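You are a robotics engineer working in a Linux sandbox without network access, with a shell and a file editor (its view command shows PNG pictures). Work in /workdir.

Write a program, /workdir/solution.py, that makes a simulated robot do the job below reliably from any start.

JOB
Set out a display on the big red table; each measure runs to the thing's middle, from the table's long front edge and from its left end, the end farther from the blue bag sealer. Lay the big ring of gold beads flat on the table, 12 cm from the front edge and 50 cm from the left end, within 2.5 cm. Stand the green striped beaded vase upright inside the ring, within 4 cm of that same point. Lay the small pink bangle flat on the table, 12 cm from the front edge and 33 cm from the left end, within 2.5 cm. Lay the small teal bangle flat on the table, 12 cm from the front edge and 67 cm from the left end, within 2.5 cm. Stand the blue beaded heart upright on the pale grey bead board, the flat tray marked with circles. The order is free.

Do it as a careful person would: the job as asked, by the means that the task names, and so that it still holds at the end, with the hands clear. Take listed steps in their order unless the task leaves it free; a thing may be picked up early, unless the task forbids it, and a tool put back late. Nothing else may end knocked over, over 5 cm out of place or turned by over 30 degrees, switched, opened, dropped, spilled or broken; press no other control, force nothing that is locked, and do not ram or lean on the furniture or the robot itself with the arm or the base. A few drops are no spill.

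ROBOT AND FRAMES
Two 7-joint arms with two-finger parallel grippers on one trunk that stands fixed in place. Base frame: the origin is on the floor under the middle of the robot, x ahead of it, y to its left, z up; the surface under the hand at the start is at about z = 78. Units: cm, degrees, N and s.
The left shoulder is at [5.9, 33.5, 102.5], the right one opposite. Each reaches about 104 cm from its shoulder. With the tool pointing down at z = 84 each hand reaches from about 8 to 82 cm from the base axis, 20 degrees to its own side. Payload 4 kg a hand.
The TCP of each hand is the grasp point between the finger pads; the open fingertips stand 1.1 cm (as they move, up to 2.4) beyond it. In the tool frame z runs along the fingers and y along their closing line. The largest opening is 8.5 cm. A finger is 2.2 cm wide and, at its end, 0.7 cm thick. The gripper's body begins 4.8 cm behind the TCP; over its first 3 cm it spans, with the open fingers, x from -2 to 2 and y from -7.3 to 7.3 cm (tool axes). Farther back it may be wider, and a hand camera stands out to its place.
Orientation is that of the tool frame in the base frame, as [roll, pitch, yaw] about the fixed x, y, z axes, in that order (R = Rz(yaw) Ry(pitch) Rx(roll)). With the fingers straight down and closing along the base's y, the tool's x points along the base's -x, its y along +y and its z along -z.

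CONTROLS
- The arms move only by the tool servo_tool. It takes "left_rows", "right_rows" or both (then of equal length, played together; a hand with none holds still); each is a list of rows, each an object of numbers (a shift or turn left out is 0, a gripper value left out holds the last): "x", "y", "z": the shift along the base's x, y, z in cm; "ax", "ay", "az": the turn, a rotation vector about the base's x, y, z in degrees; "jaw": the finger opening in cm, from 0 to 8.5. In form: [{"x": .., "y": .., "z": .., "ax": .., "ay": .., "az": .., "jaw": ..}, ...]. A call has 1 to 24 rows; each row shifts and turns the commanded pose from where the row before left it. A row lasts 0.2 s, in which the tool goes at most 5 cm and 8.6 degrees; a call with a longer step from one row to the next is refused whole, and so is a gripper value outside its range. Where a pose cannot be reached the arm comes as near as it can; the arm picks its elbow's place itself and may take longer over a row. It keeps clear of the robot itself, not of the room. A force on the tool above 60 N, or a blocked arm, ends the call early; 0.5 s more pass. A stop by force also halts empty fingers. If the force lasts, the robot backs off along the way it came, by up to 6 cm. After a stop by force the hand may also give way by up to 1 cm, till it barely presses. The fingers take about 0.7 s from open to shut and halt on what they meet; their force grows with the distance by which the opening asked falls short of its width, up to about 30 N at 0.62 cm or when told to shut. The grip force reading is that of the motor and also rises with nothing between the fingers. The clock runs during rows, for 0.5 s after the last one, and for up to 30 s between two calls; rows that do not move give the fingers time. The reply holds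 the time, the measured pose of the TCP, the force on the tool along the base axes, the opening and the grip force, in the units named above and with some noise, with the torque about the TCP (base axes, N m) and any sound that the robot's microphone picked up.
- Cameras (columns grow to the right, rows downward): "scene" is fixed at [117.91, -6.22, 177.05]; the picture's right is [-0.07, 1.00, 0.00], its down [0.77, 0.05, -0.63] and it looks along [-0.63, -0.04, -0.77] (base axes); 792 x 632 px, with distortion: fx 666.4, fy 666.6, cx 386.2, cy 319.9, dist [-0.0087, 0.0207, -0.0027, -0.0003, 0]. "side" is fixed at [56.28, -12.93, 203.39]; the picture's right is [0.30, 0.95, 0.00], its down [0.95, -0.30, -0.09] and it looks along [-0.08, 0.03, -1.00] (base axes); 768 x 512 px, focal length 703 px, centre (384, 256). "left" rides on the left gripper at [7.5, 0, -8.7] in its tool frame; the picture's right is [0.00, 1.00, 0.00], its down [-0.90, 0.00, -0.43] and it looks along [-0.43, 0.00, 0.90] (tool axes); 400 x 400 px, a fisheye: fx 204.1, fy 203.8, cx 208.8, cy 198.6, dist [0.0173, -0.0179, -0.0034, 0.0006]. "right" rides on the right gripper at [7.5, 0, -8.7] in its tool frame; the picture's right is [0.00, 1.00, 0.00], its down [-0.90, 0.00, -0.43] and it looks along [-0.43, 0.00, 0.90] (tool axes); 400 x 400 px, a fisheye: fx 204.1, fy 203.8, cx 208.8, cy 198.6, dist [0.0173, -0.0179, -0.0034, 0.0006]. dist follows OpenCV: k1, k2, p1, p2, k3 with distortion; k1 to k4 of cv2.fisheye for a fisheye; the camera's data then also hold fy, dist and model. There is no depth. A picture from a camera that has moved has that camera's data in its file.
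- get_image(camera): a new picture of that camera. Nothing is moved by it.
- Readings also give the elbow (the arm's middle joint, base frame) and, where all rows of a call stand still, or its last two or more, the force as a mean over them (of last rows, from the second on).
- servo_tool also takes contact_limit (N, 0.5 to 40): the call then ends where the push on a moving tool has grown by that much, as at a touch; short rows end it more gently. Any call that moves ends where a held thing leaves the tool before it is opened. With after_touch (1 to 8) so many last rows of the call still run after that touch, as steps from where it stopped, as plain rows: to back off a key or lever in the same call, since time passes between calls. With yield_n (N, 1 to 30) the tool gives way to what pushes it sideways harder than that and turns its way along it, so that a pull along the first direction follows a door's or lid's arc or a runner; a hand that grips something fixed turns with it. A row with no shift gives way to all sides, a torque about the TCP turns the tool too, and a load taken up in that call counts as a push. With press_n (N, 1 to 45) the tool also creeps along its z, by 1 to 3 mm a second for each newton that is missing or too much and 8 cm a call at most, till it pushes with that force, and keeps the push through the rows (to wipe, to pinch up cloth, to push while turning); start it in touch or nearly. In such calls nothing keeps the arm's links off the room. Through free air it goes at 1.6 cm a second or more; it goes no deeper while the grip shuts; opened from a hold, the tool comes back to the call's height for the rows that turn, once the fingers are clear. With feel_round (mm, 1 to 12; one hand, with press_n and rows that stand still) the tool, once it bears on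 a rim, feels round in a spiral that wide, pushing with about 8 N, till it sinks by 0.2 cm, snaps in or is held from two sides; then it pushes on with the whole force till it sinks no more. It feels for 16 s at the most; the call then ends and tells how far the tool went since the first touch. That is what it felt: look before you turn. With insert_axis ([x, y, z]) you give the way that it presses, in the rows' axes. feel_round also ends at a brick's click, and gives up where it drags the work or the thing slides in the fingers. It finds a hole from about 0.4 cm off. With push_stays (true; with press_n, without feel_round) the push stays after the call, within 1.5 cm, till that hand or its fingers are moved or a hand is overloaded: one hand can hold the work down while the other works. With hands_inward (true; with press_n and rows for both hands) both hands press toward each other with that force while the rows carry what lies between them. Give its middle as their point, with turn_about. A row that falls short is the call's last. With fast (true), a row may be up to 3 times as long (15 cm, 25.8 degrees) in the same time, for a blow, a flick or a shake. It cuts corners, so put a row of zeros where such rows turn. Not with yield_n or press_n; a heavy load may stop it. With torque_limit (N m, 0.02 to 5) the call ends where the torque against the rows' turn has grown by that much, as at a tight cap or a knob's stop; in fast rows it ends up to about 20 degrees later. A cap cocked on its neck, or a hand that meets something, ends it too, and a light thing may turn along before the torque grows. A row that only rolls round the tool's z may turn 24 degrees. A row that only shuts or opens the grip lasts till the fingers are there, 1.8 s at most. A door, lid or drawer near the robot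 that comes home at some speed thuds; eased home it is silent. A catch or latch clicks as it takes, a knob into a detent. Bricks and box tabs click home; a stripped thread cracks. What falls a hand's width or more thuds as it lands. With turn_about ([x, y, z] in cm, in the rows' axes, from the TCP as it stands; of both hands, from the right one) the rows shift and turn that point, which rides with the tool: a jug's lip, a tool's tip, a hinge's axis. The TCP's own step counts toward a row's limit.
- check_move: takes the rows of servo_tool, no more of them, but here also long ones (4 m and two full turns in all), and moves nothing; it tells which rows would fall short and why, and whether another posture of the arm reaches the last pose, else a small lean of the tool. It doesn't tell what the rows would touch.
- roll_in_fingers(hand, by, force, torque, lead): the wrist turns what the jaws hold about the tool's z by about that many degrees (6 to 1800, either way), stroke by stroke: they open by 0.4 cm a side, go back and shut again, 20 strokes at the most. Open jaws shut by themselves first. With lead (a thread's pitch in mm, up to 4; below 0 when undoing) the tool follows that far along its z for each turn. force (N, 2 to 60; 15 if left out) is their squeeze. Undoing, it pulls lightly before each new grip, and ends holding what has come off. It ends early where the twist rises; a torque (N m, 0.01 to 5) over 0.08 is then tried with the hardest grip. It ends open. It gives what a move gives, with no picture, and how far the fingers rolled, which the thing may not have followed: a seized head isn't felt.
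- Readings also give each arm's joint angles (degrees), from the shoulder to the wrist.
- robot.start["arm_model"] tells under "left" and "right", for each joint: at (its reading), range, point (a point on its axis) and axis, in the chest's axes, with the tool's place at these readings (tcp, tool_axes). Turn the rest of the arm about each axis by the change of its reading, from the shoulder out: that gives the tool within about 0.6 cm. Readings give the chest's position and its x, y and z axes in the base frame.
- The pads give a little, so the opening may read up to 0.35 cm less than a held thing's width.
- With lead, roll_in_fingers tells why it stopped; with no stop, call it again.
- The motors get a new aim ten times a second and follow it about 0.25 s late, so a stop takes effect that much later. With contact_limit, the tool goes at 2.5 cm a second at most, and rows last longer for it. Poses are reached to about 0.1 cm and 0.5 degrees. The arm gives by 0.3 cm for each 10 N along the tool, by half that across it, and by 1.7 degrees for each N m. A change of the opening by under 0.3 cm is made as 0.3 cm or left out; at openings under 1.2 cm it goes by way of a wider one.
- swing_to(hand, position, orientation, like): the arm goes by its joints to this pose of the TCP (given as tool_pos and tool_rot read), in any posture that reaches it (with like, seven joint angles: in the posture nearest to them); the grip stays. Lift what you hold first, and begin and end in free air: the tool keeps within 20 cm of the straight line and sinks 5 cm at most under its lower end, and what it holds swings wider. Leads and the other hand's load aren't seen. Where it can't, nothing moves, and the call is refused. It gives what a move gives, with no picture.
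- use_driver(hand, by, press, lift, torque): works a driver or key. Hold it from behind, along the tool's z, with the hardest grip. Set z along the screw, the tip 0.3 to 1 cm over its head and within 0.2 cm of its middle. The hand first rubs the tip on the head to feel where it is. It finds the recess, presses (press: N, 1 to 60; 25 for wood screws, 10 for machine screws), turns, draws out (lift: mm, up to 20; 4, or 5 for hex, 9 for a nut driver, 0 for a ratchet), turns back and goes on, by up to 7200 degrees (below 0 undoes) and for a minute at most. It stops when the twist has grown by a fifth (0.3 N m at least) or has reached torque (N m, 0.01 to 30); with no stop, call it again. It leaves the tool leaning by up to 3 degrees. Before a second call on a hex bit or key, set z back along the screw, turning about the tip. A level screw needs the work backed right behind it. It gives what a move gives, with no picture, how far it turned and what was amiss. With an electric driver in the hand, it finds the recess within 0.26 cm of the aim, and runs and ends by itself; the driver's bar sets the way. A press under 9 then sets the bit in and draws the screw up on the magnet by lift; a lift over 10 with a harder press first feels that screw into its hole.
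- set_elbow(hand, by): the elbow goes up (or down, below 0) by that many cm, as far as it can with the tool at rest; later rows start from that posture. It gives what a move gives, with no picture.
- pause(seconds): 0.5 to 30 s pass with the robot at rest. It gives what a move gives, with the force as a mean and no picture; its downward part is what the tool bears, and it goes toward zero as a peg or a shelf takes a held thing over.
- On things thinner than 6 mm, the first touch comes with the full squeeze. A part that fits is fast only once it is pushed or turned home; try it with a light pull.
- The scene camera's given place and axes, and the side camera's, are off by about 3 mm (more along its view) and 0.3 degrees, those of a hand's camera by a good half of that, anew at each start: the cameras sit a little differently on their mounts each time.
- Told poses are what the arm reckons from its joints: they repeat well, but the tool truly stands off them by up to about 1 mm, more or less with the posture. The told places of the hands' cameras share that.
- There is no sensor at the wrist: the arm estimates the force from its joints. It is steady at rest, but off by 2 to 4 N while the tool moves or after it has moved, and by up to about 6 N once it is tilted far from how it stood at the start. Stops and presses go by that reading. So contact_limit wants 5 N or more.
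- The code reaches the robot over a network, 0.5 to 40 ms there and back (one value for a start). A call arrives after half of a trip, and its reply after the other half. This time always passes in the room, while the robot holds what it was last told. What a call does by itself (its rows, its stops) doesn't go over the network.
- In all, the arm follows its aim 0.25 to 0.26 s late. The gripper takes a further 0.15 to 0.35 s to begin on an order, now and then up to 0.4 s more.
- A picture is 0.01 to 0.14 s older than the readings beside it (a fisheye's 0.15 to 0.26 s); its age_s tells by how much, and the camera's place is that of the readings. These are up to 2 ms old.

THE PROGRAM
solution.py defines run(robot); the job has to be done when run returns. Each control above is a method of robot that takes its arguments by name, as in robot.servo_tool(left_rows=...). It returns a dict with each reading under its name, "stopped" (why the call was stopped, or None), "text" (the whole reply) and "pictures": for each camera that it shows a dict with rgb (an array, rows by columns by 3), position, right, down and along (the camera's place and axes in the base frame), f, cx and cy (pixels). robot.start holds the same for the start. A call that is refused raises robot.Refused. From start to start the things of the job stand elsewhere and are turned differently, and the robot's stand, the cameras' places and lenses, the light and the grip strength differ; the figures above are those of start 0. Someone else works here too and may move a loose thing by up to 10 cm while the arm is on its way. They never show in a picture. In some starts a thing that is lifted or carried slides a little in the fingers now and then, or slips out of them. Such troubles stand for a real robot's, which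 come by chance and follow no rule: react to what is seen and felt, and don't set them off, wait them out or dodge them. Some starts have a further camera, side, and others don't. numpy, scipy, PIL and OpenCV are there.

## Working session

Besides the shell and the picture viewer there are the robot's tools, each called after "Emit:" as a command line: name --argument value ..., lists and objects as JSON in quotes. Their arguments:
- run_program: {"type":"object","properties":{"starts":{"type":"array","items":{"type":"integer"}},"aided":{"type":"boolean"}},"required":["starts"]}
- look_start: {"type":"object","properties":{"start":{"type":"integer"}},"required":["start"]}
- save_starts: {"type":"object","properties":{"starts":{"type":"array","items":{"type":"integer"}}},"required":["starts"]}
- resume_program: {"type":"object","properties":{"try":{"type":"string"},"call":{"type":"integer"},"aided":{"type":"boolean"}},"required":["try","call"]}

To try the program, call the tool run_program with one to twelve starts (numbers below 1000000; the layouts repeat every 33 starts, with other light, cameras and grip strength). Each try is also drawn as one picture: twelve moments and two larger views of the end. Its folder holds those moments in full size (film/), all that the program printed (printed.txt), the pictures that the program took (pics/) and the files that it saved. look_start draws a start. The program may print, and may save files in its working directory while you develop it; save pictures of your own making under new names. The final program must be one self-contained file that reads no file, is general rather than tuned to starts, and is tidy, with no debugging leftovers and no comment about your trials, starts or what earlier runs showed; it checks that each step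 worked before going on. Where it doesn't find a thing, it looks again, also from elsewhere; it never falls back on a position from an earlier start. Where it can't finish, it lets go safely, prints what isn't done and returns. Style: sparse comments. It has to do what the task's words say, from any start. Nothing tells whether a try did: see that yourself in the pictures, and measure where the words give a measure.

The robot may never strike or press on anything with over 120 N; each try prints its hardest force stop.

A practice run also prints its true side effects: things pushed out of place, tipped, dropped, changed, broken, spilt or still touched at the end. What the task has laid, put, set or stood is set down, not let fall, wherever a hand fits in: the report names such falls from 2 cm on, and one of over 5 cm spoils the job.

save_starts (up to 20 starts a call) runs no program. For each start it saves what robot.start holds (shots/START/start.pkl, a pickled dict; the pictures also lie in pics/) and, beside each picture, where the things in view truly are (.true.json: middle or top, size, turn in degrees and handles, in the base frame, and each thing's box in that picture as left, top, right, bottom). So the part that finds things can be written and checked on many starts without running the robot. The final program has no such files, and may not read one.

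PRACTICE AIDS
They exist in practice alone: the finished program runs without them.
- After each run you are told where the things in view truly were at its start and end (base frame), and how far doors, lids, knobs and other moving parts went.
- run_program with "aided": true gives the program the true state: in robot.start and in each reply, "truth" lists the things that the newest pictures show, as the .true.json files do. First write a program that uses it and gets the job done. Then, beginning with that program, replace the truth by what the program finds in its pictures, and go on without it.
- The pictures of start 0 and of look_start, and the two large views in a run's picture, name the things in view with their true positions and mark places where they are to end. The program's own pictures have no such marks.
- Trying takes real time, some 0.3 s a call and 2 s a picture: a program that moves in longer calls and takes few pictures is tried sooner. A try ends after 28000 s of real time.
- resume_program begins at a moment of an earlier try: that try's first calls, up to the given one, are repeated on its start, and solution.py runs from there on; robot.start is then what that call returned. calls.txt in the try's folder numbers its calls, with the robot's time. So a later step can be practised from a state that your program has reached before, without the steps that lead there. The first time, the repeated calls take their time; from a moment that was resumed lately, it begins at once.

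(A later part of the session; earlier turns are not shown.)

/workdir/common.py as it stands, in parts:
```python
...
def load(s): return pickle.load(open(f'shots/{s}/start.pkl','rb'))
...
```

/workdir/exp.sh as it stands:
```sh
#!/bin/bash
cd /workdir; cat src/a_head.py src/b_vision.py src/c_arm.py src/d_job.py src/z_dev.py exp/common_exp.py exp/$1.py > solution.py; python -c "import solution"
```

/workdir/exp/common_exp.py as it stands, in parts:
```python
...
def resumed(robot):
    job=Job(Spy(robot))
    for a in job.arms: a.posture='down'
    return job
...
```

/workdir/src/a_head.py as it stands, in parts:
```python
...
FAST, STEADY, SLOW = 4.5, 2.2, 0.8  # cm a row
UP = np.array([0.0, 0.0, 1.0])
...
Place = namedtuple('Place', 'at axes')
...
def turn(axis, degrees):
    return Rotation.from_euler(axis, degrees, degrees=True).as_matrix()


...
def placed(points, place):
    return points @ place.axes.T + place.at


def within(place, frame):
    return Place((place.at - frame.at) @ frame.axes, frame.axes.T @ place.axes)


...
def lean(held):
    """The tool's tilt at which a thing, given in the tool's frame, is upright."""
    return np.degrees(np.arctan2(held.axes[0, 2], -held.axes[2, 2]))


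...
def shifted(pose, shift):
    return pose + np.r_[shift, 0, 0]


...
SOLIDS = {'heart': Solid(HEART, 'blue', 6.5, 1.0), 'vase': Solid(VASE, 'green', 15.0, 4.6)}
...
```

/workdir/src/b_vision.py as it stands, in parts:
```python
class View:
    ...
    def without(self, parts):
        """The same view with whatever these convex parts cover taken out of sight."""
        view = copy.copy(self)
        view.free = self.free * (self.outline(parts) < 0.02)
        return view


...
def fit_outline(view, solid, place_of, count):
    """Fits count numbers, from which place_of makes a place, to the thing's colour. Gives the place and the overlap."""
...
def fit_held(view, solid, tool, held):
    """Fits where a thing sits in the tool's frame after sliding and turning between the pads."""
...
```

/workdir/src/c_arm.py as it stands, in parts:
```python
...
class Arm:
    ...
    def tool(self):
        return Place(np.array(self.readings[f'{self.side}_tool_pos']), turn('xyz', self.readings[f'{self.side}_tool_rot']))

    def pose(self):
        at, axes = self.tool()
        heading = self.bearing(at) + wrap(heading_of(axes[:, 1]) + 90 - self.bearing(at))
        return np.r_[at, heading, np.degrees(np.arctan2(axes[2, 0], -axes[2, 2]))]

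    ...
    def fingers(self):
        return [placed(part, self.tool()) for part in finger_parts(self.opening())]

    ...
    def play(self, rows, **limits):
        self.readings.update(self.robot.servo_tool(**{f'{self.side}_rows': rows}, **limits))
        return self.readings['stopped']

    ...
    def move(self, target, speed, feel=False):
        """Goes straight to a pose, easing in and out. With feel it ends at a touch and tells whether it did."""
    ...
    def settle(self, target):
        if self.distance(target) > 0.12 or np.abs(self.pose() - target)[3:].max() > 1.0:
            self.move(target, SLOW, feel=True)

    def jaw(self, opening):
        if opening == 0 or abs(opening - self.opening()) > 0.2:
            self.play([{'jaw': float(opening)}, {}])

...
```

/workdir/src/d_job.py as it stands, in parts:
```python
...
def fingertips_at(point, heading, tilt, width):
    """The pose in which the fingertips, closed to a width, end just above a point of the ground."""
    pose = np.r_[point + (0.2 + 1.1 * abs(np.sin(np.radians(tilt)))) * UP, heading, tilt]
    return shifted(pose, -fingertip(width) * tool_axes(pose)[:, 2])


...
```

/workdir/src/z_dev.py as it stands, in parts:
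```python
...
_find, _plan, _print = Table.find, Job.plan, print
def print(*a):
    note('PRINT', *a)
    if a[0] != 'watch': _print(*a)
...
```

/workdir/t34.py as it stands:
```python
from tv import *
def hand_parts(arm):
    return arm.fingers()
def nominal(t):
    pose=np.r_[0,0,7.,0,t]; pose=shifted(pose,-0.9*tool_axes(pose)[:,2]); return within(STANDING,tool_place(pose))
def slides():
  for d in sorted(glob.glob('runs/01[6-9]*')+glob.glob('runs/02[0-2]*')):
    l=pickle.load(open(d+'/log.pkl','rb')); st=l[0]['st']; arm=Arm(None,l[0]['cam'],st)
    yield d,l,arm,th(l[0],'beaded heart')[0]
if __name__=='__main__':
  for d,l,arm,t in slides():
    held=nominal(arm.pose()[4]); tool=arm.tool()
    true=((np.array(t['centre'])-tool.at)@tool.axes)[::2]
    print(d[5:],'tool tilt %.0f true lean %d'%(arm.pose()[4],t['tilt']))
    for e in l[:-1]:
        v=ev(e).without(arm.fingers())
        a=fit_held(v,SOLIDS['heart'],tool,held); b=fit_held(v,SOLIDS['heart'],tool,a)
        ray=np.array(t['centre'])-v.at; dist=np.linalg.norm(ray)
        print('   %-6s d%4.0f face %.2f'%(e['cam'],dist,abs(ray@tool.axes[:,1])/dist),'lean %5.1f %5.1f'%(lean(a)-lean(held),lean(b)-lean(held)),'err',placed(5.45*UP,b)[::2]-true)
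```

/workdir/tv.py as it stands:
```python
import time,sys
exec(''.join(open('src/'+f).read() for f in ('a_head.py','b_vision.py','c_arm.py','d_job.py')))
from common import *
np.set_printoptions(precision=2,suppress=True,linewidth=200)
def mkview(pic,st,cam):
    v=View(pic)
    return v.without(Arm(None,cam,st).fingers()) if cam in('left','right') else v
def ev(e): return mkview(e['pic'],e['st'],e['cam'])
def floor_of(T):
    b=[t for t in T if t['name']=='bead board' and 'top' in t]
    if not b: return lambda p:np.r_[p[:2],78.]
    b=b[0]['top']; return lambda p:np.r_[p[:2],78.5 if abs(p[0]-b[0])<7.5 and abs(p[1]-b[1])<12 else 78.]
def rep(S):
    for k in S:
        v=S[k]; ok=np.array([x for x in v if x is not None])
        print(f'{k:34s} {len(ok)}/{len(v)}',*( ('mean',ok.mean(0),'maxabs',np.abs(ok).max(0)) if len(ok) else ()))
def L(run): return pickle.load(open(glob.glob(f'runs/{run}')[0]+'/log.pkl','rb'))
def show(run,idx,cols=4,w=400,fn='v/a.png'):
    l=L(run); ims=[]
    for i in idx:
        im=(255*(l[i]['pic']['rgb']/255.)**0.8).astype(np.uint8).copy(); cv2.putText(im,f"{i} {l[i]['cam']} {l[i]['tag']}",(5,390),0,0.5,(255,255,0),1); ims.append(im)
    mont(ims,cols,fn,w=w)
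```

```bash
cd /workdir && export OMP_NUM_THREADS=1 OPENBLAS_NUM_THREADS=1 && cat > t35.py <<'EOF'
from t34 import *
def fit3(view, solid, tool, held):
    def in_hand(x):
        spin = turn('y', 8 * x[2])
        return Place(spin @ held.at + (x[0], 0, x[1]), spin @ held.axes)
    def place_of(x):
        return Place(placed(in_hand(x).at, tool), tool.axes @ in_hand(x).axes)
    p,o=fit_outline(view, solid, place_of, 3)
    return within(p, tool),o
for d,l,arm,t in slides():
    held=nominal(arm.pose()[4]); tool=arm.tool()
    true=((np.array(t['centre'])-tool.at)@tool.axes)[::2]
    print(d[5:],'tool tilt %.0f true lean %d'%(arm.pose()[4],t['tilt']))
    for e in l[2:-1]:
        if e['cam'] in('side','scene'): continue
        v=ev(e).without(arm.fingers())
        a,o=fit3(v,SOLIDS['heart'],tool,held); b=fit_held(v,SOLIDS['heart'],tool,held)
        ray=np.array(t['centre'])-v.at; dist=np.linalg.norm(ray)
        R=[lean(fit3(v,SOLIDS['heart'],tool,nominal(arm.pose()[4]+k))[0])-lean(held) for k in (-15,15)]
        print('   %-6s d%4.0f face %.2f'%(e['cam'],dist,abs(ray@tool.axes[:,1])/dist),'lean3 %5.1f (4: %5.1f) ov %.2f'%(lean(a)-lean(held),lean(b)-lean(held),o),'err',placed(5.45*UP,a)[::2]-true,np.array(R))
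EOF
python3 t35.py
```

```text
016_start71 tool tilt 18 true lean 31
   right  d  64 face 0.85 lean3  39.7 (4:  41.4) ov 0.63 err [ 0.19 -1.68] [ 9.22 41.13]
   right  d  49 face 0.84 lean3  35.9 (4:  34.2) ov 0.78 err [ 0.08 -1.06] [33.47 36.64]
   right  d  35 face 0.91 lean3  30.1 (4:  29.7) ov 0.87 err [ 0.1  -0.43] [18.65 30.57]
017_start71 tool tilt 18 true lean 21
   right  d  64 face 0.84 lean3  29.3 (4:  23.3) ov 0.79 err [ 0.14 -1.18] [27.5 28.8]
   right  d  49 face 0.84 lean3  27.1 (4:  23.8) ov 0.86 err [ 0.01 -0.73] [27.53 27.42]
   right  d  35 face 0.91 lean3  23.6 (4:  19.7) ov 0.90 err [ 0.01 -0.35] [22.3  23.37]
018_start53 tool tilt 34 true lean 1
   right  d  64 face 0.57 lean3   0.0 (4:  -0.6) ov 0.87 err [-0.21 -0.45] [ 0.25 -0.18]
   right  d  49 face 0.66 lean3   0.2 (4:   1.3) ov 0.90 err [-0.24 -0.46] [-0.09 -0.18]
019_start60 tool tilt 32 true lean 6
   left   d  64 face 0.92 lean3   1.7 (4:   0.4) ov 0.76 err [ 0.9  -0.89] [2.69 0.74]
   left   d  49 face 0.92 lean3   4.4 (4:   1.3) ov 0.83 err [ 0.65 -0.8 ] [3.65 3.94]
   left   d  35 face 0.91 lean3   2.4 (4:  -0.0) ov 0.84 err [ 0.53 -0.52] [2.75 2.51]
020_start68 tool tilt 23 true lean 1
   right  d  64 face 0.92 lean3  11.7 (4:   4.6) ov 0.80 err [ 0.26 -0.83] [ 9.81 13.12]
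   right  d  49 face 0.92 lean3   6.1 (4:   1.3) ov 0.85 err [ 0.25 -0.34] [7.27 7.4 ]
   right  d  35 face 0.91 lean3   4.2 (4:   2.1) ov 0.90 err [ 0.23 -0.12] [4.11 4.16]
021_start75 tool tilt 18 true lean 7
   right  d  64 face 0.25 lean3   3.8 (4:   2.2) ov 0.84 err [-1.03 -0.06] [0.53 6.35]
   right  d  49 face 0.25 lean3   9.8 (4:   8.1) ov 0.89 err [-1.19 -0.09] [6.21 8.4 ]
   right  d  35 face 0.41 lean3   5.9 (4:   5.8) ov 0.94 err [-0.28 -0.19] [5.97 6.19]
022_start72 tool tilt 40 true lean 1
   right  d  64 face 0.84 lean3  -0.0 (4:   0.3) ov 0.87 err [ 0.1  -0.76] [ 0.83 -0.12]
   right  d  49 face 0.83 lean3  -0.1 (4:  -0.5) ov 0.91 err [-0.03 -0.52] [-0.34  0.21]
   right  d  35 face 0.84 lean3   5.4 (4:   1.1) ov 0.85 err [-0.06 -0.71] [0.69 5.64]
```

```bash
cd /workdir && cat > t36.py <<'EOF'
import pickle,glob,numpy as np
n={}
for d in sorted(glob.glob('runs/01[345]*')):
    C=[c for c in pickle.load(open(d+'/calls.pkl','rb')) if c[0]!='plan']
    for a,b in zip(C,C[1:]):
        if a[0]=='put' and b[0]=='put>release':
            h=a[1]; o=a[2][h+'_opening']; k='hoop' if o<3 else 'heart' if o<6 else 'vase'
            n.setdefault((k,bool(a[2]['stopped'])),[]).append(a[2][h+'_contact_force'][2])
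for k,v in n.items(): print(k,len(v),np.round(np.percentile(v,[0,25,50,75,100]),1))
EOF
python3 t36.py; for r in 80 72 74 75; do echo == $r; grep -n "PRINT\|PLAN" runs/015_start$r/out.txt | cut -c1-110; done
```

```text
('hoop', False) 104 [-4.  -0.3  0.8  2.   6.8]
('heart', False) 11 [2.2 3.6 4.1 4.3 5.2]
('vase', True) 37 [-6.3 -4.4 -2.6 -1.8  1.8]
('heart', True) 25 [-1.1  0.2  0.8  1.4  3.5]
('hoop', True) 2 [1.7 1.8 2.  2.2 2.3]
('vase', False) 1 [3.5 3.5 3.5 3.5 3.5]
== 80
22:   PLAN ring ('right', array([56.17, -9.9 , 80.59, 18.95,  0.  ])) 0.1s
58:   PLAN pink ('left', array([ 72.64,   2.74,  81.31, -46.39,  16.  ])) 0.1s
75:PRINT the pink slipped
93:   PLAN pink ('left', array([52.18, 29.7 , 80.6 , -8.9 ,  0.  ])) 0.1s
128:   PLAN teal ('right', array([74.28, -1.61, 81.33, 22.42, 20.  ])) 0.1s
138:PRINT the fingers missed the teal
156:   PLAN teal ('right', array([73.47, -1.75, 81.31, 34.65, 16.  ])) 0.1s
166:PRINT the fingers missed the teal
184:   PLAN teal ('right', array([73.31, -1.59, 81.33, 34.82, 20.  ])) 0.1s
195:PRINT the fingers missed the teal
213:   PLAN teal ('right', array([74.45, -0.76, 81.33, 10.98, 20.  ])) 0.1s
223:PRINT the fingers missed the teal
241:   PLAN teal ('right', array([73.41, -2.52, 81.31, 46.32, 16.  ])) 0.1s
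280:   PLAN heart ('left', array([46.78, 43.65, 85.85, -0.82, 20.  ])) 0.2s
335:   PLAN vase ('right', array([ 52.72, -57.61, 103.7 ,  27.75,  90.  ])) 0.0s
358:PRINT watch [ 0.04  0.   -0.08] 0.10666921510811278
388:PRINT The display is set out.
== 72
23:   PLAN ring ('left', array([ 50.59, -16.8 ,  80.66, -53.49,   4.  ])) 0.1s
62:   PLAN pink ('right', array([84.79, -7.74, 81.29, 44.43, 36.  ])) 0.2s
80:PRINT the pink met something before it was down
101:   PLAN pink ('right', array([84.43, -7.81, 81.32, 32.51, 32.  ])) 0.2s
116:PRINT the pink slipped
134:   PLAN pink ('right', array([72.19, -7.08, 80.78,  0.17, 12.  ])) 0.1s
171:   PLAN teal ('right', array([ 81.7 , -11.88,  81.34,  25.55,  24.  ])) 0.1s
212:   PLAN heart ('left', array([64.05, 28.69, 85.69, -4.93, 40.  ])) 0.3s
266:   PLAN vase ('right', array([ 54.72, -39.47, 103.7 ,  48.03,  90.  ])) 0.0s
287:PRINT watch [-0.24 -0.06  0.41] -0.9152545185462202
312:PRINT The display is set out.
== 74
22:   PLAN ring ('left', array([ 53.8 ,  -7.27,  80.59, -45.87,   0.  ])) 0.1s
59:   PLAN pink ('right', array([76.5 , -7.33, 81.33, 46.78, 20.  ])) 0.1s
97:   PLAN teal ('right', array([ 73.14, -11.85,  81.23,  27.17,   8.  ])) 0.1s
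137:   PLAN heart ('left', array([ 52.87,  39.03,  85.78, -43.8 ,  30.  ])) 0.2s
152:PRINT the heart slipped
171:   PLAN heart ('left', array([ 53.62,  38.52,  85.75, -43.55,  34.  ])) 0.2s
229:   PLAN vase ('right', array([ 51.82, -61.7 , 103.7 ,  23.44,  90.  ])) 0.0s
236:PRINT the hand met something on its way to the vase
255:   PLAN vase ('right', array([ 51.82, -61.71, 103.7 ,  13.43,  90.  ])) 0.0s
279:PRINT watch [-0.09  0.07  0.13] -0.6825758174515784
304:PRINT The display is set out.
== 75
22:   PLAN ring ('left', array([ 53.52,  -5.49,  80.59, -44.91,   0.  ])) 0.1s
58:   PLAN pink ('left', array([ 76.11,   2.81,  81.33, -45.37,  20.  ])) 0.1s
95:   PLAN teal ('right', array([77.14, -2.31, 81.34, 33.24, 24.  ])) 0.1s
135:   PLAN heart ('left', array([ 40.32,  43.19,  85.86, -78.7 ,  18.  ])) 0.3s
148:PRINT the heart slipped
167:   PLAN heart ('right', array([ 39.97,  43.69,  85.69, 101.42,  40.  ])) 0.3s
169:PRINT the right arm finds no clear way
183:   PLAN heart ('left', array([ 39.96,  43.82,  85.79, 101.33,  28.  ])) 0.3s
237:   PLAN vase ('right', array([ 46.6 , -54.62, 103.7 ,  27.57,  90.  ])) 0.0s
259:PRINT watch [ 0.02 -0.03 -0.25] 0.3916527716115752
285:PRINT The display is set out.
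```

```bash
cd /workdir && sed -n '128,140p;163,166p;190,195p;220,223p;246,252p' runs/015_start80/out.txt | cut -c1-160; python3 events.py runs/015_start80 | cut -c1-200; python3 -c "
from tv import *
l=L('015_start80'); idx=[i for i,e in enumerate(l) if e['tag']=='take>aim' and e['cam']=='right'][2:]; print(idx)
show('015_start80',idx[1::2][:5],cols=3)
print([t for t in l[idx[0]]['truth'] if 'bangle' in t['name'] or 'board' in t['name']])
"
```

```text
   PLAN teal ('right', array([74.28, -1.61, 81.33, 22.42, 20.  ])) 0.1s
101 servo r t=140 [74.27 -1.6  88.34 22.5  19.8 ] o 8.51 F [0.2, 0.2, -1.0] q [24, 55, -1, 52, 2, 54, -4] take>follow 
102 servo r t=142 [74.26 -1.6  88.34 22.5  19.8 ] o 3.38 F [0.2, 0.3, -1.1] q [24, 55, -1, 52, 2, 54, -4] take 
103 pic 32 right take>aim
     find teal (array([75.77, -4.7 , 78.5 ]), '0', 'up')
104 servo r t=144 [74.22 -1.68 84.89 22.5  19.8 ] o 3.38 F [-0.4, 1.2, -1.1] q [24, 57, -1, 54, 2, 49, -4] take 
105 pic 33 right take>aim
     find teal (array([75.75, -4.74, 78.5 ]), '0', 'up')
106 servo r t=147 [74.21 -1.69 81.32 22.46 20.5 ] o 3.38 F [0.1, 1.2, -0.7] q [24, 59, -1, 57, 3, 43, -4] take 
107 servo r t=149 [74.33 -1.61 81.9  22.46 20.9 ] o 0.0 F [-0.4, 0.4, 4.9] q [24, 58, -1, 57, 3, 43, -4] take 
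PRINT the fingers missed the teal
108 servo r t=150 [74.29 -1.63 81.9  22.46 20.9 ] o 3.38 F [-0.5, 1.0, -1.2] q [24, 58, -1, 57, 3, 43, -4] let_go>release 
109 servo r t=152 [74.2  -1.69 88.35 22.53 20.2 ] o 3.38 F [0.6, -0.2, -2.1] q [24, 55, -1, 52, 2, 52, -4] let_go>release 
     find teal (array([75.48, -4.48, 78.5 ]), '0', 'up')
126 servo r t=174 [73.32 -1.84 81.4  34.4  16.1 ] o 3.38 F [0.2, 0.9, -1.0] q [22, 61, -5, 52, 2, 52, 10] take 
127 servo r t=176 [73.45 -1.75 81.91 34.4  16.5 ] o 0.0 F [-0.1, 0.5, 4.2] q [22, 60, -5, 52, 2, 52, 10] take 
PRINT the fingers missed the teal
145 servo r t=199 [73.18 -1.64 84.75 34.8  20.1 ] o 3.38 F [-0.3, 0.1, -1.2] q [20, 56, -8, 57, 3, 47, 10] take 
146 pic 47 right take>aim
     find teal (array([75.31, -4.34, 78.5 ]), '0', 'up')
147 servo r t=202 [73.21 -1.66 81.33 34.83 19.7 ] o 3.38 F [-0.1, 1.0, -0.7] q [20, 59, -7, 58, 3, 44, 10] take 
148 servo r t=203 [73.33 -1.64 81.91 34.8  20.1 ] o 0.0 F [-1.5, 1.7, 4.7] q [20, 58, -7, 58, 3, 44, 10] take 
PRINT the fingers missed the teal
     find teal (array([75.37, -4.16, 78.5 ]), '0', 'up')
167 servo r t=228 [74.5  -0.82 81.31 11.03 19.9 ] o 3.34 F [0.6, 1.3, 0.2] q [28, 61, 2, 53, 5, 47, -19] take 
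168 servo r t=230 [74.65 -0.74 81.93 11.07 20.4 ] o 0.0 F [0.3, -0.2, -0.7] q [28, 60, 2, 53, 5, 47, -19] take stopped in row 2 (right hand): the held thing lef
PRINT the fingers missed the teal
185 servo r t=250 [73.27 -2.56 88.29 46.13 15.8 ] o 3.38 F [-0.2, 1.3, -0.8] q [18, 58, -10, 45, 2, 63, 23] take 
186 servo r t=253 [73.19 -2.51 84.86 46.56 16.2 ] o 3.38 F [-0.4, 0.9, -1.0] q [18, 60, -10, 49, 2, 58, 24] take 
187 pic 61 right take>aim
     find teal (array([75.83, -4.75, 78.5 ]), '0', 'up')
188 servo r t=256 [73.28 -2.58 81.29 46.12 16.2 ] o 3.38 F [-0.3, 1.5, 0.8] q [18, 62, -10, 51, 3, 53, 23] take 
189 servo r t=257 [73.29 -2.59 81.31 46.12 16.2 ] o 1.22 F [-0.2, 1.0, 0.9] q [18, 62, -10, 51, 3, 53, 23] take 
190 pic 62 right take
== runs/015_start80
29 84.8 take l pink [75.3  4.6 79.1] -> [75.1  4.9 81.8] yaw -95.0 -91.0 tilt 1 9 tcp [72.6  2.7 81.3] [72.6  2.7 84.3] o 1.18 rel [-0.4 -0.   0.2]
32 93.5 put l pink [52.  28.  81.3] -> [51.8 27.6 78.6] yaw -51.0 -47.0 tilt 9 0 tcp [51.5 24.7 83.8] [51.5 24.7 81.6] o 0.0 rel [-0.2  0.5  0.4]
33 95.5 let_go>release l pink [51.8 27.6 78.6] -> [51.6 26.4 78.6] yaw -47.0 -47.0 tilt 0 0 tcp [51.5 24.7 81.6] [51.4 24.7 81.6] o 3.38 rel [-0.   1.2 -0. ]
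92 230.0 take r teal [75.3 -4.4 79.1] -> [75.7 -4.1 79.1] yaw -97.0 -93.0 tilt 0 0 tcp [74.5 -0.8 81.3] [74.7 -0.7 81.9] o 0.0 rel [ 0.  -0.2  0.7]
93 231.5 let_go>release r teal [75.7 -4.1 79.1] -> [75.9 -5.1 79.1] yaw -93.0 -93.0 tilt 0 0 tcp [74.7 -0.7 81.9] [74.6 -0.7 81.9] o 3.38 rel [ 0.  1. -0.]
[32, 33, 39, 40, 46, 47, 53, 54, 60, 61, 82, 83, 84]
[{'name': 'bead bangle', 'centre': [52.1, 27.8, 78.6], 'size': [7.9, 8.0, 1.2], 'yaw': -44.0, 'tilt': 0, 'foot_top_z': [78.0, 79.2]}, {'name': 'bead bangle', 'centre': [75.7, -5.0, 79.1], 'size': [7.9, 8.0, 1.2], 'yaw': -90.0, 'tilt': 0, 'foot_top_z': [78.5, 79.7]}, {'name': 'bead board', 'top': [75.2, 0.0, 78.5], 'size': [20.0, 12.0], 'yaw': -90.0}, {'name': 'bead board', 'centre': [75.2, 0.0, 78.6], 'size': [24.0, 15.0, 1.2], 'yaw': -90.0, 'tilt': 0, 'foot_top_z': [78.0, 79.2]}]
```

View /workdir/v/a.png

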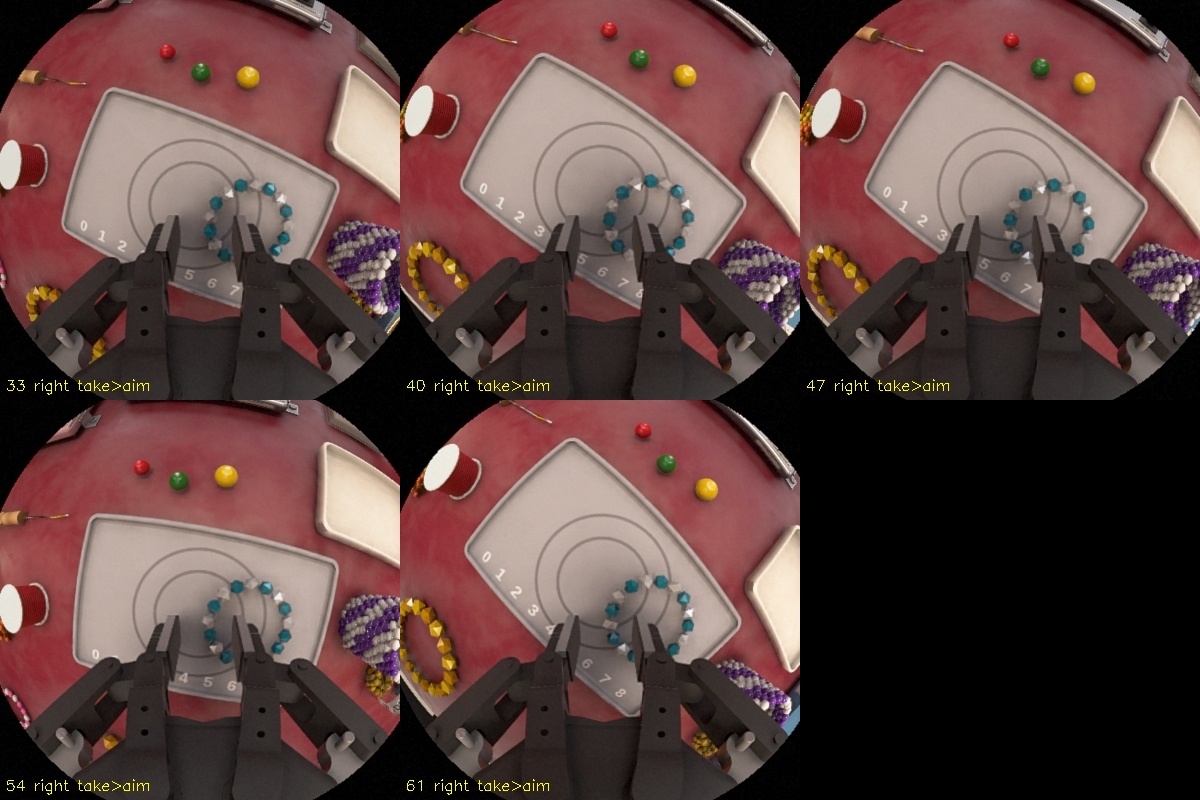

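```bash
cd /workdir && cat > exp/e5.py <<'EOF'
def run(robot):
    job=resumed(robot); arm=job.arms[1]; arm.jaw(3.4)
    for xy,z,tilts in (((73.5,5.),78.5,(12,20,32)),((58,-12.),78.,(0,20))):
      for t in tilts:
        p=fingertips_at(np.r_[xy,z],25,t,1.2)
        arm.move(shifted(p,4*UP),FAST); arm.move(p,SLOW); arm.settle(p); out=[]
        for k in range(7):
            arm.play([{'z':-0.1 if k else 0.},{},{},{},{}]); f=arm.readings['right_contact_force'][2]
            out.append('%.2f:%.1f'%(arm.pose()[2]-p[2],f))
            if f>7: break
        _print(xy,t,*out); arm.move(shifted(p,4*UP),FAST)
EOF
./exp.sh e5
```

```text
(no output)
```

Emit:
resume_program --try "runs/015_start80" --call 102

```text
start 80: the program ran to its end; ended at 225 s after 50 calls; force stops 0; side effects: none; picture: runs/023_start80/film.png
truly, at the start (base frame, cm): bead ring middle [58.0, -15.9, 79.0], turned -15.0 degrees; threading table front edge top [52.5, -4.0, 78.0], turned -90.0 degrees; striped beaded vase middle [52.4, -57.7, 93.4], turned 151.0 degrees; bead bangle middle [75.2, 5.0, 79.1], turned -90.0 degrees; bead bangle middle [75.7, -5.0, 79.1], turned -90.0 degrees; beaded heart middle [47.0, 43.8, 83.4], turned 179.0 degrees; bead board top [75.2, 0.0, 78.5], turned -90.0 degrees; jar lid middle [72.2, -23.5, 87.4], turned -90.0 degrees; screw-top jar middle [72.2, -23.5, 82.9], turned -90.0 degrees; bag sealer time dial middle [72.1, -33.5, 83.2], turned to 0.0 degrees (shut 0.0, open 180.0); beaded pen pot middle [77.2, -17.0, 82.3], turned -90.0 degrees; bead board middle [75.2, 0.0, 78.6], turned -90.0 degrees
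truly, at the end (base frame, cm): bead ring middle [52.2, 10.6, 79.0], turned 10.0 degrees; threading table front edge top [52.5, -4.0, 78.0], turned -90.0 degrees; striped beaded vase middle [52.4, -57.7, 93.4], turned 151.0 degrees; bead bangle middle [52.1, 27.8, 78.6], turned -44.0 degrees; bead bangle middle [75.6, -5.1, 79.1], turned -90.0 degrees; beaded heart middle [47.0, 43.8, 83.4], turned 179.0 degrees; bead board top [75.1, -0.1, 78.5], turned -90.0 degrees; screw-top jar middle [72.2, -23.5, 82.9], turned -90.0 degrees; jar lid middle [72.2, -23.5, 87.4], turned -90.0 degrees; beaded pen pot middle [77.2, -17.0, 82.3], turned -90.0 degrees; bead board middle [75.1, -0.1, 78.6], turned -90.0 degrees; bag sealer time dial middle [72.1, -33.5, 83.2], turned to 0.0 degrees (shut 0.0, open 180.0); large bead middle [87.7, 0.0, 79.0], turned -90.0 degrees; sorting dish middle [90.2, -16.5, 79.0], turned -90.0 degrees; large bead middle [86.5, 4.0, 78.9], turned -90.0 degrees; thread spool middle [72.2, 19.0, 80.2], turned -90.0 degrees
truly, parts that move: bag sealer time dial turns from 0 (shut) to 180 (open) degrees: 0 at the start, 0 to 0 on the way, 0 at the end; bag sealer power switch turns from -28 (shut) to 28 (open) degrees: -28 at the start, -28 to -28 on the way, -28 at the end; counting scale tare button slides from 0 (shut) to 2 (open) mm: -0 at the start, -0 to -0 on the way, -0 at the end
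(73.5, 5.0) 12 0.01:-0.5 -0.10:0.0 -0.23:-0.6 -0.31:-0.5 -0.40:-1.2 -0.41:0.9 -0.41:2.5
(73.5, 5.0) 20 -0.07:-1.2 -0.15:-0.4 -0.27:-0.5 -0.37:-0.4 -0.41:1.6 -0.41:2.8 -0.42:4.0
(73.5, 5.0) 32 -0.07:-0.6 -0.16:-0.3 -0.26:-0.8 -0.35:-1.5 -0.41:-0.5 -0.42:1.2 -0.42:2.3
(58, -12.0) 0 0.05:0.2 -0.05:-0.1 -0.13:-0.3 -0.23:0.1 -0.35:-0.2 -0.39:1.7 -0.39:4.4
(58, -12.0) 20 -0.02:-1.1 -0.10:-0.8 -0.20:-0.4 -0.33:-0.3 -0.36:0.9 -0.36:2.4 -0.36:4.1
```

```bash
cd /workdir && sed -n '62,84p;108,119p' runs/015_start72/out.txt | cut -c1-175; python3 events.py runs/015_start72 | cut -c1-200| head; echo; sed -n '229,240p;255,264p' runs/015_start74/out.txt | cut -c1-220; python3 events.py runs/015_start74 | cut -c1-200; sed -n '165,170p' runs/015_start75/out.txt | cut -c1-420
```

```text
   PLAN pink ('right', array([84.79, -7.74, 81.29, 44.43, 36.  ])) 0.2s
49 servo r t=75 [84.76 -7.74 88.33 44.88 35.9 ] o 8.53 F [-2.9, -0.8, -0.7] q [1, 65, -30, 44, 8, 44, 33] take>follow 
50 servo r t=76 [84.76 -7.74 88.36 44.88 36.  ] o 3.46 F [-2.7, -0.8, -0.7] q [1, 65, -30, 44, 8, 44, 33] take 
51 pic 15 right take>aim
     find pink (array([82.82, -4.9 , 78.5 ]), '0', 'up')
52 servo r t=78 [84.72 -7.82 88.3  44.44 36.4 ] o 3.46 F [-4.8, -0.8, -0.5] q [1, 64, -30, 46, 8, 42, 32] take 
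53 servo r t=80 [84.67 -7.81 84.76 44.38 35.7 ] o 3.46 F [-3.4, -3.2, 0.0] q [1, 66, -29, 47, 9, 39, 33] take 
54 pic 16 right take>aim
     find pink (array([82.83, -4.92, 78.5 ]), '0', 'up')
55 servo r t=83 [84.74 -7.84 81.26 44.32 36.  ] o 3.46 F [-3.2, -1.8, 0.7] q [1, 69, -29, 48, 8, 36, 34] take 
56 servo r t=85 [84.74 -7.84 81.25 44.32 36.  ] o 1.19 F [-3.4, -1.7, 0.8] q [1, 69, -29, 48, 8, 36, 34] take 
57 pic 17 right take
     find pink (array([82.82, -4.93, 78.5 ]), '0', 'up')
58 servo r t=87 [84.79 -7.82 84.37 44.42 36.  ] o 1.19 F [-3.2, -0.5, -2.0] q [1, 67, -29, 47, 8, 39, 33] take 
60 servo r t=91 [69.81  4.37 84.03 52.31 36.1 ] o 1.19 F [-1.2, -1.7, -0.7] q [10, 55, -26, 77, 9, 20, 25] put>follow 
61 servo r t=95 [54.74 16.4  83.76 60.48 36.1 ] o 1.19 F [-1.3, -2.4, -3.2] q [28, 48, -20, 90, 8, 10, 16] put>follow 
62 servo r t=96 [54.76 16.42 83.35 60.48 36.  ] o 1.19 F [-2.7, -3.5, 0.5] q [28, 49, -20, 90, 8, 10, 16] put stopped in row 3 (right hand): the force on the tool changed by a
63 servo r t=98 [54.77 16.54 83.74 60.45 36.  ] o 1.19 F [-4.7, -2.8, -1.5] q [29, 48, -19, 90, 8, 10, 16] put 
PRINT the pink met something before it was down
65 servo r t=102 [69.77  4.37 84.03 52.76 36.  ] o 1.19 F [-3.8, -2.0, -1.7] q [9, 55, -27, 76, 9, 20, 26] let_go>put>follow 
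66 servo r t=106 [84.82 -7.74 84.22 44.1  35.8 ] o 1.19 F [-3.2, -0.9, -0.8] q [2, 67, -29, 47, 8, 39, 33] let_go>put>follow 
67 servo r t=108 [84.86 -7.61 81.26 44.6  35.8 ] o 1.19 F [-3.5, -3.2, -0.2] q [1, 70, -29, 47, 8, 36, 34] let_go>put 
68 servo r t=109 [84.89 -7.66 81.24 44.68 36.1 ] o 3.35 F [-4.8, -0.8, 1.7] q [1, 70, -29, 47, 8, 36, 34] let_go>put>release 
86 pic 24 right take>aim
     find pink (array([82.96, -4.73, 78.5 ]), '0', 'up')
87 servo r t=134 [84.28 -7.99 81.31 32.35 32.  ] o 3.38 F [-3.5, -0.2, -0.3] q [6, 66, -22, 50, 15, 36, 12] take 
88 servo r t=136 [84.27 -7.99 81.31 32.35 32.  ] o 1.19 F [-3.5, -0.1, -0.3] q [6, 66, -22, 50, 15, 36, 12] take 
89 pic 25 right take
     find pink (array([83.01, -4.85, 78.5 ]), '0', 'up')
90 servo r t=138 [84.31 -7.93 84.38 32.35 32.  ] o 1.19 F [-2.2, -0.9, -2.5] q [6, 64, -23, 49, 15, 39, 12] take 
92 servo r t=140 [76.9  -1.78 84.23 39.29 31.8 ] o 0.0 F [-3.8, -1.4, -0.4] q [10, 58, -23, 64, 16, 31, 11] put>follow stopped in row 8 (right hand): the held thing left the t
PRINT the pink slipped
93 servo r t=141 [76.91 -1.77 84.24 39.29 31.8 ] o 3.38 F [-2.5, -0.2, -2.0] q [10, 58, -23, 64, 16, 31, 11] let_go>release 
94 servo r t=144 [76.87 -1.77 91.3  39.29 31.8 ] o 3.38 F [-2.0, -0.4, -1.8] q [9, 53, -24, 60, 14, 39, 12] let_go>release 
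96 servo r t=148 [ 46.01 -29.96 118.93  -0.18  10.  ] o 3.38 F [-1.0, -1.4, -1.8] q [-6, 6, -12, 75, 2, 89, -6] survey>follow 
== runs/015_start72
53 139.9 put>follow r pink [83.1 -4.9 82.2] -> [72.2 -4.  79.4] yaw -90.0 -83.0 tilt 0 14 tcp [84.3 -7.9 84.4] [76.9 -1.8 84.2] o 0.0 rel [-6.2  1.9 -0.7]
54 141.4 let_go>release r pink [72.2 -4.  79.4] -> [72.2 -3.9 79.2] yaw -83.0 -84.0 tilt 14 10 tcp [76.9 -1.8 84.2] [76.9 -1.8 84.2] o 3.38 rel [-0.1 -0.1  0.2]
69 178.7 put>release r pink [52.6 18.6 79.2] -> [52.9 18.7 78.6] yaw -33.0 -32.0 tilt 10 0 tcp [54.8 16.3 80.8] [54.8 16.3 80.8] o 3.35 rel [0.2 0.1 0.6]
84 216.3 put>follow r teal [ 83.6 -15.   82.1] -> [ 68.  -15.2  81.6] yaw -87.0 -94.0 tilt 0 3 tcp [ 81.7 -12.   84.4] [ 66.4 -11.9  84. ] o 1.19 rel [0.  0.  0.2]
86 222.0 put r teal [ 52.2 -15.3  81.4] -> [ 52.3 -15.3  78.7] yaw -103.0 -102.0 tilt 3 1 tcp [ 51.1 -11.9  83.8] [ 51.1 -11.9  80.9] o 1.19 rel [ 0.1  0.  -0.1]
106 266.7 put>follow l beaded heart [62.4 18.9 86.4] -> [61.6 15.7 86.3] yaw 171.0 169.0 tilt 0 4 tcp [62.1 19.  88.6] [61.3 15.8 88.6] o 5.33 rel [-0.   0.   0.1]
108 270.2 put>follow l beaded heart [63.8 12.8 86.3] -> [65.7 10.1 85.8] yaw 167.0 164.0 tilt 4 5 tcp [63.6 13.  88.6] [65.9 10.2 88.7] o 5.26 rel [-0.7  0.   0.2]
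118 287.4 put>release l beaded heart [81.8 -9.8 84.1] -> [81.5 -9.9 84. ] yaw 150.0 150.0 tilt 5 2 tcp [82.  -9.8 86.9] [81.9 -9.7 86.9] o 5.9 rel [-0.1  0.3  0. ]
119 288.9 put>release l beaded heart [81.5 -9.9 84. ] -> [ 81.4 -10.1  83.9] yaw 150.0 150.0 tilt 2 0 tcp [81.9 -9.7 86.9] [81.9 -9.7 86.9] o 8.53 rel [-0.1  0.2  0.1]

   PLAN vase ('right', array([ 51.82, -61.7 , 103.7 ,  23.44,  90.  ])) 0.0s
189 servo r t=260 [ 44.   -11.98 121.    28.9    7.9 ] o 8.51 F [0.3, -2.3, -2.0] q [29, 12, 1, 63, 0, 97, 0] take>change_posture>follow 
190 swing r t=270 [ 44.05 -12.04 120.97  84.3   90.  ] o 8.51 F [-1.8, 2.7, 3.6] q [-18, 19, -3, 114, 97, -96, -47] take>change_posture 
192 servo r t=275 [ 39.86 -66.92 115.68  23.6   90.  ] o 8.51 F [3.6, 1.0, 0.1] q [-82, 34, 2, 99, 101, -103, -45] take>follow 
193 pic 55 right take>aim
     find vase (array([ 51.96, -61.39,  78.  ]), '0', 'up')
194 servo r t=278 [ 39.84 -66.86 113.08  23.7   90.  ] o 8.51 F [0.9, 1.0, 0.5] q [-82, 37, 2, 100, 102, -103, -41] take stopped in row 4 (right hand): the force on the tool changed by as muc
PRINT the hand met something on its way to the vase
196 servo r t=282 [ 44.01 -12.01 120.97  84.6   90.  ] o 8.49 F [-0.4, 0.0, 4.0] q [-36, 21, -26, 114, 100, -88, -48] survey>change_posture>follow 
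197 swing r t=294 [ 43.98 -11.98 120.98  29.6    8.2 ] o 8.51 F [1.1, 1.7, 0.2] q [26, 12, -4, 64, 1, 96, 0] survey>change_posture 
199 servo r t=296 [ 46.05 -30.06 118.97  -0.2    9.8 ] o 8.49 F [0.8, 2.4, -0.4] q [11, 5, 7, 76, 0, 90, -4] survey>follow 
200 pic 56 left survey
   PLAN vase ('right', array([ 51.82, -61.71, 103.7 ,  13.43,  90.  ])) 0.0s
209 servo r t=305 [ 43.97 -11.94 120.98  29.39   7.7 ] o 8.51 F [1.9, -2.1, -1.7] q [27, 12, -2, 63, 0, 97, 0] take>change_posture>follow 
210 swing r t=315 [ 44.   -12.   121.04  84.2   89.75] o 8.51 F [-1.0, 1.2, 4.2] q [-19, 18, -4, 114, 98, -96, -47] take>change_posture 
212 servo r t=320 [ 39.17 -64.74 115.72  14.    90.12] o 8.51 F [0.2, 0.1, 1.9] q [-73, 28, 17, 114, 94, -104, -39] take>follow 
213 pic 62 right take>aim
     find vase (array([ 51.92, -61.55,  78.  ]), '0', 'up')
214 servo r t=326 [ 39.21 -64.69 103.63  13.1   90.13] o 8.51 F [1.0, 0.1, 1.7] q [-78, 43, 11, 118, 96, -100, -18] take 
215 pic 63 right take>aim
     find vase (array([ 52.17, -61.53,  78.  ]), '0', 'up')
216 servo r t=330 [ 45.48 -63.3  103.74  13.2   90.14] o 8.49 F [-0.2, -0.9, -0.7] q [-71, 43, 8, 119, 88, -95, -19] take 
== runs/015_start74
28 80.9 take r pink [73.9 -5.  79.1] -> [74.3 -4.8 79.2] yaw -90.0 -97.0 tilt 0 1 tcp [76.4 -7.3 81.3] [76.4 -7.4 81.4] o 1.2 rel [0.4 0.1 0.2]
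34 95.0 put>release r pink [52.  18.2 78.7] -> [52.  18.2 78.6] yaw -96.0 -96.0 tilt 2 0 tcp [54.1 15.7 81. ] [54.1 15.7 81. ] o 3.45 rel [-0.  -0.   0.1]
47 125.8 take r teal [ 74.4 -15.1  79.1] -> [ 74.9 -14.8  79.1] yaw -90.0 -83.0 tilt 0 0 tcp [ 73.1 -11.9  81.2] [ 73.1 -11.9  81.2] o 1.2 rel [ 0.6 -0.1  0.1]
66 174.1 take l beaded heart [53.  38.6 83.4] -> [53.6 38.  83.7] yaw -44.0 -44.0 tilt 0 0 tcp [52.9 38.7 85.8] [52.8 38.7 88.4] o 4.71 rel [-0.4 -0.   2.3]
98 234.6 put l beaded heart [73.7 -9.8 86.5] -> [73.6 -9.8 84. ] yaw -33.0 -35.0 tilt 0 4 tcp [73.5 -9.7 88.9] [73.5 -9.7 86.5] o 5.36 rel [-0.1  0.1  0. ]
99 235.7 put>release l beaded heart [73.6 -9.8 84. ] -> [ 73.4 -10.1  83.9] yaw -35.0 -35.0 tilt 4 0 tcp [73.5 -9.7 86.5] [73.5 -9.7 86.5] o 6.12 rel [-0.1  0.4  0.1]
130 pic 42 left inspect
     find heart (array([39.85, 44.26, 78.  ]), '101', 'up')
   PLAN heart ('right', array([ 39.97,  43.69,  85.69, 101.42,  40.  ])) 0.3s
132 servo l t=187 [ 46.02  30.04 119.04  -0.02  10.  ] o 8.52 F [0.6, -0.3, 1.0] q [14, 5, 11, 76, 0, 89, -3] take>follow 
PRINT the right arm finds no clear way
133 pic 43 left survey
```

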